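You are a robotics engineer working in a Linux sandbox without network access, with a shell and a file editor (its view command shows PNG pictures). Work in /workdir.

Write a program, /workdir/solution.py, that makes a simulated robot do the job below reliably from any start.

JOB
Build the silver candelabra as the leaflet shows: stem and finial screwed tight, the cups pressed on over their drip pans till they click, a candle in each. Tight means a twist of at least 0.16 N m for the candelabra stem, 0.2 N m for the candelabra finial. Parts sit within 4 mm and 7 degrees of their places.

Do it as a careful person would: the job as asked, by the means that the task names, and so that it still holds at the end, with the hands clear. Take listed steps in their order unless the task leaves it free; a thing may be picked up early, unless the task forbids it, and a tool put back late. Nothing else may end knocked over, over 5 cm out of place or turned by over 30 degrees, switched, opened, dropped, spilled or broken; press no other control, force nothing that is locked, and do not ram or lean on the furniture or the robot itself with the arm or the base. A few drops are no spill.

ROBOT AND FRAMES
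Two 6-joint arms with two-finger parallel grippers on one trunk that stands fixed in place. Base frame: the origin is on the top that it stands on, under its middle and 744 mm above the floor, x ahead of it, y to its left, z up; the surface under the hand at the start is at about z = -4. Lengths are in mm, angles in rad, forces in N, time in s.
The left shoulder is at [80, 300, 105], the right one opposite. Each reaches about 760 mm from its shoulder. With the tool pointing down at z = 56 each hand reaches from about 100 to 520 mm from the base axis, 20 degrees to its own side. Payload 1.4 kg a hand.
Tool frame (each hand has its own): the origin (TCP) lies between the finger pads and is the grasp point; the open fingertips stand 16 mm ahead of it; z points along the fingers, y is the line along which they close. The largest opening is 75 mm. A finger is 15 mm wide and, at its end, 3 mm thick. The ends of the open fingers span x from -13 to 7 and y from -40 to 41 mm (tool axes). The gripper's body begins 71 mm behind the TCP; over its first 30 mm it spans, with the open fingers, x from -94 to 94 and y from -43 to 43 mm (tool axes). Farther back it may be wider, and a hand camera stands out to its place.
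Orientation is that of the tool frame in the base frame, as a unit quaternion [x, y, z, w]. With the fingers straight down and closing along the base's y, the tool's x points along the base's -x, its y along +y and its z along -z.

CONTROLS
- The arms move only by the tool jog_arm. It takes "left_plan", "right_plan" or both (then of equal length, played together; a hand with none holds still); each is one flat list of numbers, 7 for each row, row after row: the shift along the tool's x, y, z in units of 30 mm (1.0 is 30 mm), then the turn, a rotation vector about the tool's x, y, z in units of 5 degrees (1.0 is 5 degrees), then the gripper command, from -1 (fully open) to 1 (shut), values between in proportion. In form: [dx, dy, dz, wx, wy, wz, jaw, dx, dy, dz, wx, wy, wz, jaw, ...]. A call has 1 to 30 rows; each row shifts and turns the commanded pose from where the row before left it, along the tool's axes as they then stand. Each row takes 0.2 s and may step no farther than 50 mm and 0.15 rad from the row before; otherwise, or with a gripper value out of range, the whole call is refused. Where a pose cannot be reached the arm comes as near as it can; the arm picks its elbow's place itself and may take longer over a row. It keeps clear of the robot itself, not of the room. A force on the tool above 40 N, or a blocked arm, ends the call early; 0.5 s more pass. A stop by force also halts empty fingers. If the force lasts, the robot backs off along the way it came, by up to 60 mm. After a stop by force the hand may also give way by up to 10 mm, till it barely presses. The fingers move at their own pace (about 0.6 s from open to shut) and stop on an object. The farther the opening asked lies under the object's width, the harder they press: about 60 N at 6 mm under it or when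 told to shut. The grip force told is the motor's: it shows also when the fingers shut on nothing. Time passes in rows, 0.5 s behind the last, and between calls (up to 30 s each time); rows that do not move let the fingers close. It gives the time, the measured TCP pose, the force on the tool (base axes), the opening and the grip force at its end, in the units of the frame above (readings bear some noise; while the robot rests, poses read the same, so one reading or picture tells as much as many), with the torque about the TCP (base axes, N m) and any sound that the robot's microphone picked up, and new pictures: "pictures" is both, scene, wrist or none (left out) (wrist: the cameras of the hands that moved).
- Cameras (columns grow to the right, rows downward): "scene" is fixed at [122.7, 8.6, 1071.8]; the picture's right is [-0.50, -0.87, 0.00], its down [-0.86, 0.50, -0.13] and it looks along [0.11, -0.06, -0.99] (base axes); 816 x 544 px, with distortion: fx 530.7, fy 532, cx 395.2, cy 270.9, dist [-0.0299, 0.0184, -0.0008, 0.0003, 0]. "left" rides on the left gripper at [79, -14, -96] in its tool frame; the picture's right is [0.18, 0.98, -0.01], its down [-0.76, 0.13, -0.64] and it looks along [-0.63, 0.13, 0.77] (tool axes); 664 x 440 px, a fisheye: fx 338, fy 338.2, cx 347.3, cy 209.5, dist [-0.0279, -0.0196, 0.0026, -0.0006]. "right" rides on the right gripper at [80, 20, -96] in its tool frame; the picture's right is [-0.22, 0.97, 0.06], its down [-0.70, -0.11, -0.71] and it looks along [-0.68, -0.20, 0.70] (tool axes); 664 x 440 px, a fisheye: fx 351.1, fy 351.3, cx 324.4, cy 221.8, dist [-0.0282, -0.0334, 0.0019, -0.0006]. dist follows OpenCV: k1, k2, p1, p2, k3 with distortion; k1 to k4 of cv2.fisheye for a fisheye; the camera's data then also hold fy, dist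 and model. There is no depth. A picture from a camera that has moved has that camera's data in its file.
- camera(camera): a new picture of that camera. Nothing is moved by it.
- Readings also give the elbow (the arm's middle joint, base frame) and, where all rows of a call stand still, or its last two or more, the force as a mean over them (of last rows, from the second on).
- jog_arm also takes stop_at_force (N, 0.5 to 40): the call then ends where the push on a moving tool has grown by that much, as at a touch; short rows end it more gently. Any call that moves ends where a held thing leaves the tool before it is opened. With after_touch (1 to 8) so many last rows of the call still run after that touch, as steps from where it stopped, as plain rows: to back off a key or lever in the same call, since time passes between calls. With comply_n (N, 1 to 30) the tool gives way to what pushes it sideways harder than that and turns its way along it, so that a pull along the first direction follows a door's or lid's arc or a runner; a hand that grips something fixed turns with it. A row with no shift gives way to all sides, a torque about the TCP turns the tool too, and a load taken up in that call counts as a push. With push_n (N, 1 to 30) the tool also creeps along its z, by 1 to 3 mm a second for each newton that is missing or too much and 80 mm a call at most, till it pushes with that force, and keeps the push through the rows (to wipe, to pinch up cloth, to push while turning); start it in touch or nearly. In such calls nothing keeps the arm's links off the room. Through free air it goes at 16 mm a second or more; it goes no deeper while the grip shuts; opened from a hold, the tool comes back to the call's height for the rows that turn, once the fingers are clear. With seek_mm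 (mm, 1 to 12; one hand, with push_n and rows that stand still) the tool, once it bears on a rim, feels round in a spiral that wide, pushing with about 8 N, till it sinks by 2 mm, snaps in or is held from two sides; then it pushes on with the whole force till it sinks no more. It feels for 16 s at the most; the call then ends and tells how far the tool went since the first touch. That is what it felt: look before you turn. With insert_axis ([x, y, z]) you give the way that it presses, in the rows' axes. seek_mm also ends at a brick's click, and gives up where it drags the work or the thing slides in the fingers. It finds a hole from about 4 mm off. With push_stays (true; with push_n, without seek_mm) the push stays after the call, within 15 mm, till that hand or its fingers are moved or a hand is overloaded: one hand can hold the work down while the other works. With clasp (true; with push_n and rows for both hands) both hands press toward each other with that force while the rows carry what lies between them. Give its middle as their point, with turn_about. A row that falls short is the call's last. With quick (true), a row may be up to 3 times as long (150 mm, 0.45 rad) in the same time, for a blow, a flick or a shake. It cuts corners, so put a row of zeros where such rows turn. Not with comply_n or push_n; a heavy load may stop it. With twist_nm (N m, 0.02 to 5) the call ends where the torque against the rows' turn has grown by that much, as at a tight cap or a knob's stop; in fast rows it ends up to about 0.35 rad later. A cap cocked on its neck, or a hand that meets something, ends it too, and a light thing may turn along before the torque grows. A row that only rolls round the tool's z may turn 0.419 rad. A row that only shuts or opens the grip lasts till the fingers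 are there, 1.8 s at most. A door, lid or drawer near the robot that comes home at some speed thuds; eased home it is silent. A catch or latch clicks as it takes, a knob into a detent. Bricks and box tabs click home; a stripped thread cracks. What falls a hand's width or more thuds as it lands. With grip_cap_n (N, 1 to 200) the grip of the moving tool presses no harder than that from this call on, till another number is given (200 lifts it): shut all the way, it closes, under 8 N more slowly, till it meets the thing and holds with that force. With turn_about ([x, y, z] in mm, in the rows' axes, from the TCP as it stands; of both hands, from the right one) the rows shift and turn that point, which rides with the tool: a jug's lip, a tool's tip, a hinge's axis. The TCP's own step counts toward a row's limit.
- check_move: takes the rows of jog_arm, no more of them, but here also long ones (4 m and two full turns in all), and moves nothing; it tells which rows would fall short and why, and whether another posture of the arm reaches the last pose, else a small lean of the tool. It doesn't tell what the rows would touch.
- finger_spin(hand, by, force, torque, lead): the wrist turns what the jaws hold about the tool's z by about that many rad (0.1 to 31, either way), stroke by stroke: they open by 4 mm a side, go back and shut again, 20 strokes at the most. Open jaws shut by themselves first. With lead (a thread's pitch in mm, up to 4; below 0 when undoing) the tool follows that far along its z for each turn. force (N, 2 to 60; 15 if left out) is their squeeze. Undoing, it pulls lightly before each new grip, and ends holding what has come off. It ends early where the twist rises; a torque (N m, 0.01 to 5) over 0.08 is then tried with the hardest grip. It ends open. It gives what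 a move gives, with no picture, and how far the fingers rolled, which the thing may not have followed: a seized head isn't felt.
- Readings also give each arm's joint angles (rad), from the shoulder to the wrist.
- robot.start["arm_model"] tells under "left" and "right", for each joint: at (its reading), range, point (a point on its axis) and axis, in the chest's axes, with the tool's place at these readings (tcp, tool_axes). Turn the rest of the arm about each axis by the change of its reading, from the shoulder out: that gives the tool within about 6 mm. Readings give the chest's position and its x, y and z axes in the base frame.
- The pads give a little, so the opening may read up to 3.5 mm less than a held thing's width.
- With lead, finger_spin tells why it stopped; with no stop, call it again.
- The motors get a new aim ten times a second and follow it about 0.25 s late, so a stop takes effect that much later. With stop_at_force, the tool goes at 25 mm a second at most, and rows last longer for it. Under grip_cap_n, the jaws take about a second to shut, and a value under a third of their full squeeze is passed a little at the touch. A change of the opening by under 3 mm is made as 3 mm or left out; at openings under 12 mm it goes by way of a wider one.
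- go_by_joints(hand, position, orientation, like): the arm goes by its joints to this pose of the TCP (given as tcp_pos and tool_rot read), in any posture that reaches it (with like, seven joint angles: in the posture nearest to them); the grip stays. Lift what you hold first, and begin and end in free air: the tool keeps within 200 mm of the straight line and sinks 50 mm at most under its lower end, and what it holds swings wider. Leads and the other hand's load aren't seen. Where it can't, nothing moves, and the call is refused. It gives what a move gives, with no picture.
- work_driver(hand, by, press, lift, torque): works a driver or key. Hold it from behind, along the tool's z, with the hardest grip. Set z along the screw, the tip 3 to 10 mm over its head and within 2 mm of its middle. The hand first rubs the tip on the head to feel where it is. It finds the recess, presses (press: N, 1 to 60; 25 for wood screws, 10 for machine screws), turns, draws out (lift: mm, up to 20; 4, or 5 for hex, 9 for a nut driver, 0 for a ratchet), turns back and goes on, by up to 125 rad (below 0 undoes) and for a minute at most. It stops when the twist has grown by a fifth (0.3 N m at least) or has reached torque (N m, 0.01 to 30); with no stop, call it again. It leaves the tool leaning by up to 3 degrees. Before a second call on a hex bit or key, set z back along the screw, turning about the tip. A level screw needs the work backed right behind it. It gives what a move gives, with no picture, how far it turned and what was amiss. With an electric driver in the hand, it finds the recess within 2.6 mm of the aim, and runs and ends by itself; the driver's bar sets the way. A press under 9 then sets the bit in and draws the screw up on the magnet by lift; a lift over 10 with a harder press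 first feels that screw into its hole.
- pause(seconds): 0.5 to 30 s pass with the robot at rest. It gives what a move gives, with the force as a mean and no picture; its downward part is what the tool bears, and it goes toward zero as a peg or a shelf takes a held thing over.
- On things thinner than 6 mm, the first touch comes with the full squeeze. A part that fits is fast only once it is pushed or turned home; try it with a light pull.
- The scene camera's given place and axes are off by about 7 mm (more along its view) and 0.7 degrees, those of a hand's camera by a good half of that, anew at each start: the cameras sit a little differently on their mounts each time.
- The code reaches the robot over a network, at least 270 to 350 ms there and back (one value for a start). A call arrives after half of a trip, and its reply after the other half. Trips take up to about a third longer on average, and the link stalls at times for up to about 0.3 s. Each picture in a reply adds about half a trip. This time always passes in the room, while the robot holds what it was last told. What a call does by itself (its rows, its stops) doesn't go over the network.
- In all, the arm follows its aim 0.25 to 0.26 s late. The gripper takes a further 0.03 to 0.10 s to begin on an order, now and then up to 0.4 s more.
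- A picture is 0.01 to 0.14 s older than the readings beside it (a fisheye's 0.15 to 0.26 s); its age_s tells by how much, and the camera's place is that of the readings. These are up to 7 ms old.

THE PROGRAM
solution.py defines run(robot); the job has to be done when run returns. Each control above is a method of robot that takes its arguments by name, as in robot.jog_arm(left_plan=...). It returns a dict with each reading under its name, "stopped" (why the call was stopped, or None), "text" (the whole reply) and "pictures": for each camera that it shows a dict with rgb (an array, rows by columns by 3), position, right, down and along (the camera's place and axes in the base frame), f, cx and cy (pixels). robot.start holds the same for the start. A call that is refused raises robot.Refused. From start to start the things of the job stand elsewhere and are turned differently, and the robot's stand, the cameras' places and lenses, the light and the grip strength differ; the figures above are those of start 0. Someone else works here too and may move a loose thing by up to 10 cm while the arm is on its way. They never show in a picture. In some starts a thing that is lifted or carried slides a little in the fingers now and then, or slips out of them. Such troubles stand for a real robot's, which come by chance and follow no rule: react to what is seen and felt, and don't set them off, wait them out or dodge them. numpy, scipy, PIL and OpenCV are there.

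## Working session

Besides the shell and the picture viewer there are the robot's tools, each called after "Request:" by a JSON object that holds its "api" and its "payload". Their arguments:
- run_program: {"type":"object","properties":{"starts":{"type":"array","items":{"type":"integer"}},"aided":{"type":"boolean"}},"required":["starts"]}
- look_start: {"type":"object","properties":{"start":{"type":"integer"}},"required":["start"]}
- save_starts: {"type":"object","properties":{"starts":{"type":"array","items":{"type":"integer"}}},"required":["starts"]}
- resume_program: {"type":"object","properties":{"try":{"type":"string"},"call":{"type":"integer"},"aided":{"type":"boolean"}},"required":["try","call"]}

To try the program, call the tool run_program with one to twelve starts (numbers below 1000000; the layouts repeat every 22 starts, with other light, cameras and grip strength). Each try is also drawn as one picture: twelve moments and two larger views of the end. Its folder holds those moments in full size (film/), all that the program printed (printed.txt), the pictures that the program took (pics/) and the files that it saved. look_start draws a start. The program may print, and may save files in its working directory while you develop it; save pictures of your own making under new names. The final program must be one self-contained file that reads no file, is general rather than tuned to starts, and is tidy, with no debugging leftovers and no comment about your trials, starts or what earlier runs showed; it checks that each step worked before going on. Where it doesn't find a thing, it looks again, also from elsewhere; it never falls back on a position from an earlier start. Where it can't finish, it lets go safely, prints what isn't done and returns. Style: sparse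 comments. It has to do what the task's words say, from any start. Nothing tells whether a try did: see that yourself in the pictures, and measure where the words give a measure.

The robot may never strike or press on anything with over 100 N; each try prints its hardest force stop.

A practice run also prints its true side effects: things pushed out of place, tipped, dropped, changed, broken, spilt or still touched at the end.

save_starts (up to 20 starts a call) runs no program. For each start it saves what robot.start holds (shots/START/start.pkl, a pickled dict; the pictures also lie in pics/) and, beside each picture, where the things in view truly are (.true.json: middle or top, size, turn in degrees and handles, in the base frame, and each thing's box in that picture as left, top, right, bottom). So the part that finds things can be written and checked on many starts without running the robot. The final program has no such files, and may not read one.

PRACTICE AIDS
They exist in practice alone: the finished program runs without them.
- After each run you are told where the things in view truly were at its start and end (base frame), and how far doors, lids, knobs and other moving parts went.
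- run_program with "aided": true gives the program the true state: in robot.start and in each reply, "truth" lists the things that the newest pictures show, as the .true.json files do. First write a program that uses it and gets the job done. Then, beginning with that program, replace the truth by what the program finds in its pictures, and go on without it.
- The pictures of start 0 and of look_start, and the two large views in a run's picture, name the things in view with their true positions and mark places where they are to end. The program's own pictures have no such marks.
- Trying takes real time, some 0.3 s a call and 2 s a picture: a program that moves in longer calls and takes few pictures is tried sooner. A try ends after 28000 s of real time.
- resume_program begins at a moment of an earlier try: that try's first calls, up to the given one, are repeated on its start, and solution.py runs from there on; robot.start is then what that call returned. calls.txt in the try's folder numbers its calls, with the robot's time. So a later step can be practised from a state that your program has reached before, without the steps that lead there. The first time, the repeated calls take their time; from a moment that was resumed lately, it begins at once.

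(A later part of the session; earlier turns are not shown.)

```bash
cd /workdir && wc -l src/*.py && ls runs 2>/dev/null | tail -5; ls
```

```text
   117 src/00_head.py
    71 src/10_arm.py
   156 src/20_shapes.py
    40 src/25_parts.py
   103 src/26_grasps.py
   113 src/28_view.py
   108 src/30_fit.py
   181 src/40_robot.py
   269 src/50_room.py
   109 src/55_calibration.py
   203 src/56_ground.py
   206 src/58_search.py
   389 src/70_hands.py
   425 src/80_joining.py
   416 src/90_planning.py
  2906 total
041_start23
041_start42
041_start45
041_start64
dry
dev
pics
runs
shots
solution.py
src
start0
tools_truth.py
```

```bash
cd /workdir && cat src/70_hands.py
```

```text
# ---------------------------------------------------------------- looking round

LOOKOUTS = ((-0.1, 1.75, 1.44, 2.1, -1.88), (0.12, 1.27, 1.35, 1.05, 1.95),
            (-0.3, 1.66, 1.43, 1.44, 0.15), (0.1, 1.35, 1.43, 1.25, -0.7))
SWEEP = {"left": np.linspace(1.2, -0.8, 12), "right": np.linspace(1.2, -1.5, 16)}


class Eyes:
    def __init__(self, robot):
        self.arms = [Arm(name, robot) for name in SIDE]
        self.arms[0].other, self.arms[1].other = self.arms[::-1]
        self.room, self.ground, self.doubt, self.hints = Room(self.arms), None, None, []

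    def look(self, arm):
        arm.send([], 1, pictures="wrist")
        view = View(arm.reply["pictures"][arm.name])
        view.arm, view.pose = arm, arm.pose() @ arm.mount
        view.joints, view.openings = [arm.joints(), arm.other.joints()], [arm.opening, arm.other.opening]
        view.clutter = robot_in(view)
        return view

    def move(self, arm, q):
        arm.correct(-arm.correction)
        for tried in range(3):
            if not arm.aim_known:
                arm.settle()
            path = []
            try:
                path = arm.rows_through(self.room.route(arm, q, tried))
                arm.bias *= np.exp(-2 * norm(q - arm.joints()))
                arm.follow(path, rest=0)
                arm.settle()
                return arm.learn(q)
            except Blocked:
                if path:
                    arm.back_out(path)
                if tried == 2:
                    raise

    def reach(self, arm, tool):
        arm.correct(-arm.correction)
        self.move(arm, arm.inverse(tool))

    def park(self, arm):
        arm.next_postures = arm.other.next_postures = []
        if np.abs(arm.joints() - PARKED).max() > 0.1:
            self.move(arm, PARKED)
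        if arm.part is None and arm.jaw != 14:
            arm.grip(14, 200)

    def sweep(self):
        views = []
        for arm in self.arms:
            self.park(arm)
        for arm in self.arms:
            for k, turn in enumerate(SWEEP[arm.name]):
                q = np.r_[turn, LOOKOUTS[k % 4]]
                if self.room.clearance(arm, q[None], arm.opening, now=True)[0] > 1.5:
                    with contextlib.suppress(Blocked):
                        self.move(arm, q)
                        views.append(self.look(arm))
            self.park(arm)
        return views

    def peek(self, point, count=2, near=200, steep=0.9):
        """Views of a point from near by, from above and from different sides."""
        views = []

        def rate(eyes):
            way = unit(eyes - point)
            alike = sum(np.maximum(0.6 - norm(way - unit(v.eye - point)), 0) for v in views)
            blocked = self.room.sight(point, eyes, self.room.parts + self.room.fixtures) < 8
            return norm(eyes - point) / 150 + 4 * np.maximum(np.abs(steep - way[:, 2]) - 0.1, 0) + 4 * alike + 2 * blocked

        for _ in range(count):
            options = []
            for arm in self.arms:
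                if norm(point - arm.base) < 950:
                    Q, _, cost = self.room.viewpoints(arm, point, rate, near, near + 260, now=False)
                    options += [(c, arm, q) for c, q in zip(cost[:1], Q)]
            if options:
                _, arm, q = min(options, key=first)
                with contextlib.suppress(Blocked):
                    self.park(arm.other)
                    self.move(arm, q)
                    views.append(self.ground.register(self.look(arm)))
        return views

    def built(self):
        return [p for p in self.room.parts if p.placed]

    def resting_on(self, host):
        direct = [p for p in self.built() if p.seat and p.seat.host is host]
        return direct + [p for part in direct for p in self.resting_on(part)]

    def missing(self):
        return {kind: count - sum(p.kind == kind for p in self.room.parts) for kind, count in NEEDED.items()}

    def explore(self):
        room, views = self.room, self.sweep()
        self.ground = ground = Ground(self.arms, views, calibrate(self.arms, views))
        spots = table_grid(STEP, 0)[..., :2]
        from_arms, from_trays = (np.min([norm(spots - p[:2]) for p in points], 0) for points in (
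            [a.base for a in self.arms], [np.array([300, -150]), *(p.centre for p in ground.trays)]))
        self.doubt = np.float32(0.4 * grown(ground.covered([], 190), -10) + 0.3 * footprint(ground.mats, -20) + ~grown(ground.top, 20)
                                + np.maximum(from_arms - 620, 0) / 600 + np.maximum(from_trays - 380, 0) / 400)
        room.fixtures, chart = ground.fixtures, Chart(ground, views)
        room.parts, unsure = chart.search(NEEDED, room.fixtures, self.doubt)
        room.set_map(ground.table, ground.heights(room.parts + unsure))
        self.seek(chart, [p.centre for p in unsure if self.missing()[p.kind]], self.doubt, 14)
        room.set_map(ground.table, ground.heights(room.parts))

    def seek(self, chart, hints, doubt, patience):
        """Has a closer look at the likeliest spots till nothing is missing."""
        room, spots = self.room, table_grid(STEP, 0)[..., :2]
        seen, chart.bodies = np.zeros(doubt.shape, bool), [p.body for p in room.parts if p.top > room.table + 60]
        for _ in range(patience):
            if not any(self.missing().values()):
                break
            hints = [h for h in hints if not seen[map_cell(h)] and all(norm(h - p.centre) > 20 for p in room.parts)]
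            promise = chart.glints(room.parts + room.fixtures, doubt) + 0.35 * np.exp(-blur(chart.sums[1, ..., 3], 8) / 0.3)
            spot = hints.pop(0)[:2] if hints else spots.reshape(-1, 2)[np.argmax(promise - 2 * seen - (spots[..., 0] < -30))]
            for view in self.peek(np.r_[spot, room.table + 15]):
                chart.add(view)
            away = norm(spots - spot)
            seen |= away < 60
            room.parts += chart.search(self.missing(), room.parts + room.fixtures, np.minimum(doubt, 0.1) + (away > 130), 14)[0]

    def examine(self, part):
        """Has a closer look at a loose part."""
        chart, part.examined = Chart(self.ground, []), True
        chart.views = self.peek(part.centre, 3)
        if chart.views and chart.merit(part, [p for p in self.room.parts + self.room.fixtures if p is not part]) < 0.88:
            raise Lost(part, part.centre)
        self.room.bed(part)

    def find_again(self, where):
        """Looks for what is missing: round that point, then all over the table."""
        room, chart = self.room, Chart(self.ground, [], [p.body for p in self.room.parts if p.placed])
        for view in self.peek(np.r_[where[:2], room.table + 15], 3, 270):
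            chart.add(view)
        doubt = self.doubt + np.maximum(norm(table_grid(STEP, 0)[..., :2] - where[:2]) - 130, 0) / 500
        for patience in (2, 12):
            found, unsure = chart.search(self.missing(), room.parts + room.fixtures, doubt, 40)
            room.parts += found
            hints, self.hints = self.hints + unsure, [p for p in unsure if p.merit > 1.1]
            self.seek(chart, [p.centre for p in hints if self.missing()[p.kind]], doubt, patience)
            if patience == 12 or not any(self.missing().values()):
                return
            doubt = self.doubt
            for view in self.sweep():
                chart.add(self.ground.register(view))


# ---------------------------------------------------------------- handling parts

SLIPS = np.array([(0, 15, 0), (0, 32, 0), (0, 52, 0), (18, 0, 0), (0, 0, 18), (13, 0, 13), (13, 0, -13)])
PRY = np.array([(2, 0, 22), (20, 0, 18), (22, 0, 10), (12, 0, 30)])


class Hands(Eyes):
    def neighbours(self, *parts):
        return [p.body for p in self.room.parts + self.room.fixtures if p not in parts and gaps(parts[0], p).min() < 120]

    def finger_room(self, tools, opening):
        finger = FINGER_POINTS + [0, opening / 2, 0]
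        points = apply(tools, np.vstack([finger, finger * [1, -1, 1]]))
        return self.room.distance(points, 10, self.room.parts + self.room.fixtures).min(-1)

    def close_in(self, arm, tool, wedging, thin):
        """Puts the open fingers round the part.

        A thin part is safe in them only if they go on till they touch what it lies on.
        When wedging, the lower finger is pressed on the table and the other does the closing."""
        slide, goal = 1.2 * wedge(tool) * wedging, shifted(tool, wedge(tool) * wedging)
        if thin:
            deeper = self.finger_room(goal @ frame(p=np.arange(0, 4, 0.5)[:, None] * UP), arm.jaw) > 0.2
            goal = goal @ frame(p=(1.5 + 0.5 * np.cumprod(deeper).sum()) * UP)
        start = shifted(goal, 0.4 * norm(slide) * UP - slide)
        near = start @ frame(p=-22 * UP)
        arm.follow(arm.line(near, 8) + arm.line(start, 6, near), rest=1)
        arm.trim(start, 10 * UP, (2, 2, 1.5, 3, 3, 3), 2)
        if norm(slide) > 1:
            touches = self.finger_room(shifted(goal, -3 * UP)[None], arm.jaw)[0] < 0
            arm.follow(arm.towards(straight(start, goal, 4)), np.arange(1, 5) * touches, 16 * UP)

    def take_hold(self, arm, part, grasp):
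        grasps, free = GRASPS[part.kind], freedom(3, 2.5)
        if arm.other.part is not part:
            free = freedom([3.5, 3.5, 1.2], [1.5, 1.5, 4])
            self.park(arm.other)
        arm.jaw = opening = min(grasps.opening[grasp[0]] + 8 * (arm.other.part is part), 75)
        self.reach(arm, part.pose @ grasps.poses[grasp] @ BACK)
        view = self.look(arm)
        pose, score = fit([view], *part.body, free, self.neighbours(part))
        if score < 0.8 * PLAIN[part.kind]:
            raise Lost(part, part.centre)
        arm.correct(part.centre - apply(pose, part.shape.centre))
        part.pose = shifted(pose, arm.correction)
        tool, wedging = part.pose @ grasps.poses[grasp], lies(part.pose) and not grasps.proper[grasp[0]]
        self.close_in(arm, tool, wedging * self.room.grounding(tool[None], grasps.width[0])[0], part.kind == "arm")
        arm.grip(0, grasps.force, rest=3)
        if not 0.85 * grasps.width[grasp[0]] - 2 < arm.opening < grasps.width[grasp[0]] + 5:
            self.let_go(arm, opening)
            raise Lost(part, part.centre)
        arm.part, arm.hold, arm.width = part, inv(arm.pose()) @ part.pose, arm.opening
        arm.hold[1, 3] -= apply(arm.hold, grasps.poses[grasp][:3, 3])[1]

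    def pick(self, arm, part, grasp):
        self.take_hold(arm, part, grasp)
        tool, lift = arm.pose(), lift_for(part)
        lifted = shifted(tool, lift * UP)
        arm.follow(arm.line(lifted, 7) + (arm.line(tool @ BACK, 12, lifted) if lift < 20 else []))
        if arm.pose()[2, 3] < lifted[2, 3] - 22:
            self.let_go(arm)
            raise Failed(f"the {part.kind} sticks")
        self.find_hold(arm, [self.look(arm)], 2)

    def meeting(self, arm, goal):
        """The best way to pass the held part to the other hand: its cost, this arm's posture and the other's grasp."""
        room, taker, grasps, count = self.room, arm.other, GRASPS[arm.part.kind], 4000
        holds = arm.hold @ grasps.poses[grasps.proper]
        cost = goal[grasps.proper, None] + passing_cost(arm, np.eye(4), holds, arm.opening)
        choices = np.unravel_index(np.argsort(cost, None)[:40], cost.shape)
        Q = room.rng.uniform([0.2, 0, 1.9, -0.5, 0.7, -1.85], [1.4, 0, 1.9, 1.2, 2.45, 1.85], (count, 6))
        given = frame(arm.forward(Q)[:, :3, :3], room.rng.uniform([130, -400, 70], [500, 400, 330], (count, 3)))
        given = given[strain(arm.inverse(given @ BACK)) < 2, None]
        taken = given @ holds[choices]
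        postures = [np.broadcast_to(a.inverse(tool @ back), (len(given), 40, 6))
                    for back in (np.eye(4), BACK) for a, tool in ((arm, given), (taker, taken))]
        others = [p for p in room.parts if p is not arm.part]
        cost = cost[choices] + sum(map(strain, postures)) + given[..., 2, 3] / 150 + 8 * self.doubt[map_cell(given[:, 0, :3, 3])][:, None]
        cost += crowding(room.distance(given[..., :3, 3], 100, others) / 40) + crowding((lowest(taken, 20) - room.table) / 15)
        best = np.unravel_index(np.argsort(cost, None)[:min(200, (cost < np.inf).sum())], cost.shape)
        if not len(best[0]):
            return np.inf, None, None
        cost = cost[best] + sum(crowding(room.clearance(a, q[best], arm.opening + 12, others) - 1) for a, q in zip([arm, taker] * 2, postures))
        (mine, radii), (theirs, _) = arm_balls(arm, postures[0][best]), arm_balls(taker, postures[1][best])
        apart = norm(mine[:, :, None] - theirs[:, None]) - radii[:, None] - radii
        cost += crowding(np.minimum(apart, apart.swapaxes(1, 2))[:, :25].min((1, 2)) / 8 - 3)
        k = cost.argmin()
        return cost[k], postures[0][best][k], tuple(c[best[1][k]] for c in choices)

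    def hand_over(self, arm, posture, grasp):
        part, taker = arm.part, arm.other
        part.moves += 1
        self.move(arm, posture)
        self.find_hold(arm, [self.look(arm)])
        self.reach(taker, part.pose @ GRASPS[part.kind].poses[grasp] @ BACK)
        self.find_hold(arm, [self.look(taker)], 2.5)
        if passing_cost(arm, np.eye(4), arm.hold @ GRASPS[part.kind].poses[grasp], arm.opening) > 16:
            raise Failed(f"the {part.kind} has slid in the fingers")
        try:
            self.take_hold(taker, part, grasp)
        except Lost:
            raise Failed(f"the other hand misses the {part.kind}") from None
        self.let_go(arm)
        self.park(arm)
        self.find_hold(taker, [self.look(taker)], 2)

    def rock(self, arm, pose, tip, step, angle, push):
        """Pushes the held part down from that pose by a step, while it circles about its tip."""
        t, point = np.linspace(0, 1, 13 if angle else 5)[1:, None], apply(arm.hold, tip)
        circle = np.c_[np.cos(3 * np.pi * t), np.sin(3 * np.pi * t), 0 * t] * np.minimum(1, 7.5 * t * (1 - t))
        poses = pose @ frame(rotation(circle * angle * DEG), tip - step * t * UP) @ frame(p=-tip)
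        arm.follow(arm.towards(poses @ inv(arm.hold), point), np.interp(t[:, 0], [0, 0.5], np.resize(push, 2)), point, 1)

    def hold_down(self, arm, tray, near):
        """Presses the fingertips on the tray close to that point."""
        room, count, tip = self.room, 1500, 16 * UP
        spots = apply(tray.pose, room.rng.uniform([-145, -100, 8], [145, 100, 8], (count, 3)))
        Q = room.rng.uniform([0, 0.2, 1.5, 0.9, 1.1, -1.8], [0, 0.2, 1.5, 2, 2.05, 1.8], (count, 6))
        Q[:, 0] = arm.side * heading(near - arm.base)
        tools = frame(arm.forward(Q)[:, :3, :3], spots + 20 * UP) @ frame(p=-tip)
        Q = arm.inverse(tools)
        cost = norm(spots - near) / 60 + strain(Q) + 8 * (1 + tools[:, 2, 2])
        best = [k for k in np.argsort(cost)[:400] if cost[k] < 99 and room.clearance(arm, Q[k, None], arm.opening, now=True)[0] > 3]
        if not best:
            raise Blocked("no hand can hold the tray")
        self.move(arm, Q[best[0]])
        path = arm.line(shifted(tools[best[0]], -24 * UP), 4)
        arm.follow(path + path[-1:] * 8, np.r_[np.zeros(len(path)), np.linspace(3, 26, 8)], tip)

    def haul(self, arm, shift):
        """Draws the hand that far, pulling just as hard as it takes."""
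        start, way, push, gone = arm.pose(), unit(shift), 3.0, 0.0
        for _ in range(16 + int(norm(shift) / 12)):
            ahead = min(gone + 16, norm(shift))
            arm.follow(arm.line(shifted(start, ahead * way), 5), push, way=way)
            gone = (arm.pose() - start)[:3, 3] @ way
            push = np.clip(push + (ahead - gone) / 10, 0, 20)
            self.report(arm, None, f"haul {gone} {push}")
            if gone > norm(shift) - 6:
                return
        raise Blocked(f"the {arm.part.kind} does not come")

    def rack_catching(self, part):
        """The tray whose rack has the low bend of an upright arm jammed in it."""
        for tray in self.ground.trays if part.kind == "arm" and tilt(part.pose) < 0.8 else ():
            if tray.shape.distance(apply(inv(tray.pose) @ part.pose, [(52, 0, -4)]))[0] < 2.5:
                return tray

    def pry(self, part, tray):
        """Levers a jammed arm out by its arch while the other hand holds the tray down. Returns the hand that has it."""
        grasps, options = GRASPS["arm"], []
        deep = np.arange(len(grasps.cost) - 80, len(grasps.cost))
        for arm in self.arms:
            cost = hold_costs(self.room, arm, part, part.pose, 90 * UP, deep) + 12 * (part.pose @ grasps.poses[deep])[..., 2, 2]
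            options.append((cost.min(), arm, (deep[cost.argmin()], 0)))
        cost, arm, grasp = min(options, key=first)
        if cost == np.inf:
            raise Stuck("no hand can free the jammed arm")
        self.take_hold(arm, part, grasp)
        helper, steps = arm.other, PRY @ about(2, heading(part.pose[:, 0])).T
        arm.next_postures = arm.towards(shifted(arm.pose(), np.cumsum(steps, 0)))
        try:
            self.hold_down(helper, tray, part.centre)
            for step in steps:
                self.haul(arm, step)
        finally:
            arm.relax()
            helper.relax()
            helper.follow(helper.line(shifted(helper.pose(), 30 * UP), 6))
            self.park(helper)
        self.find_hold(arm, [self.look(arm)], 2)
        return arm

    def find_hold(self, arm, views, doubt=1.0):
        """Sees how the part sits between the fingers; if it may have slid, tries more widely."""
        part, tool = arm.part, arm.pose()

        def attempt(hold, doubt, handicap):
            free = doubt * freedom([1.2, 0.6, 1.2], np.array([1.2, 2, 1.2]), tool[:3, :3])
            if len(views) > 1:
                free = np.c_[free, np.r_[2.5 * unit(tool[:3, 3] - views[0].eye), 0, 0, 0]]
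            pose, score = fit(views, part.shape, tool @ hold, free, [p.body for p in self.built()], apply(inv(hold), 8 * UP))
            return score / (handicap + (norm(difference(tool @ arm.hold, pose)[3:]) / 1.3) ** 2), inv(tool) @ pose

        score, hold = attempt(arm.hold, min(doubt, 0.7) if part.kind == "pan" else doubt, 1)
        turns = SLIPS if part.kind == "arm" else SLIPS[:3]
        for size in (DEG, DEG / 2) if score < 0.32 else ():
            score, hold = max((score, hold), *(attempt(turned(hold, rotation(size * turn), 8 * UP), 3, 1.1)
                                               for turn in [0 * UP, *turns, *-turns]), key=first)
        if score > 0.6 * PLAIN[part.kind]:
            arm.hold = hold
        part.pose = tool @ arm.hold

    def let_go(self, arm, opening=None):
        opening = opening or arm.opening + (10 if arm.opening < 12 else 16)
        arm.part = None
        arm.relax()
        arm.grip(opening)
        arm.follow(arm.line(arm.pose() @ BACK, 9))

    def turn_for(self, arm, pose, lift=30 * UP, extra=lambda tools: 0, roughly=False):
        """Picks, of the part's equal turns, the one in which the arm best brings it to that pose."""
        count = GRASPS[arm.part.kind].poses.shape[1]
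        holds = frame(about(2, np.arange(count) * 2 * np.pi / count)) @ inv(arm.hold)
        cost = hold_costs(self.room, arm, arm.part, pose, lift, holds=holds[None], roughly=roughly)[0] + extra(pose @ holds)
        arm.hold = inv(holds[cost.argmin()])
        return cost.min()

    def put_down(self, arm, pose):
        part, rests = arm.part, resting(arm.part.kind)[0][:, 2, :3]
        topples = (norm(rests - pose[2, :3]) if part.kind == "arm" else abs(np.arccos(rests[:, 2]) - tilt(pose))).min() > 0.4
        part.moves += 1
        self.reach(arm, shifted(pose, 30 * UP) @ inv(arm.hold))
        self.find_hold(arm, [self.look(arm)])
        tool = pose @ inv(arm.hold)
        arm.follow(arm.line(shifted(tool, 7 * UP), 6))
        arm.trim(shifted(tool, 7 * UP), tolerance=(6, 6, 3, 2, 2, 2), tries=2)
        path = arm.line(shifted(arm.pose(), (tool[2, 3] - 2 - arm.pose()[2, 3]) * UP), 2.5)
        arm.follow(path, np.linspace(0, 1 + part.weight, len(path)))
        part.pose = shifted(pose, (arm.pose() - tool)[:3, 3] * [1, 1, 0])
        self.let_go(arm)
        if topples:
            with contextlib.suppress(Blocked):
                arm.follow(arm.line(arm.pose() @ BACK, 9))
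        else:
            pose, score = fit([self.look(arm)], *part.body, freedom([5, 5, 1], [2, 2, 8]), self.neighbours(part))
            part.pose = shifted(pose, (self.room.table - apply(pose, part.shape.sparse)[:, 2].min()) * UP)
        if topples or score < PLAIN[part.kind]:
            self.room.parts.remove(part)
            known = len(self.room.parts)
            self.find_again(part.centre)
            for found in self.room.parts[known:]:
                found.moves = part.moves
```

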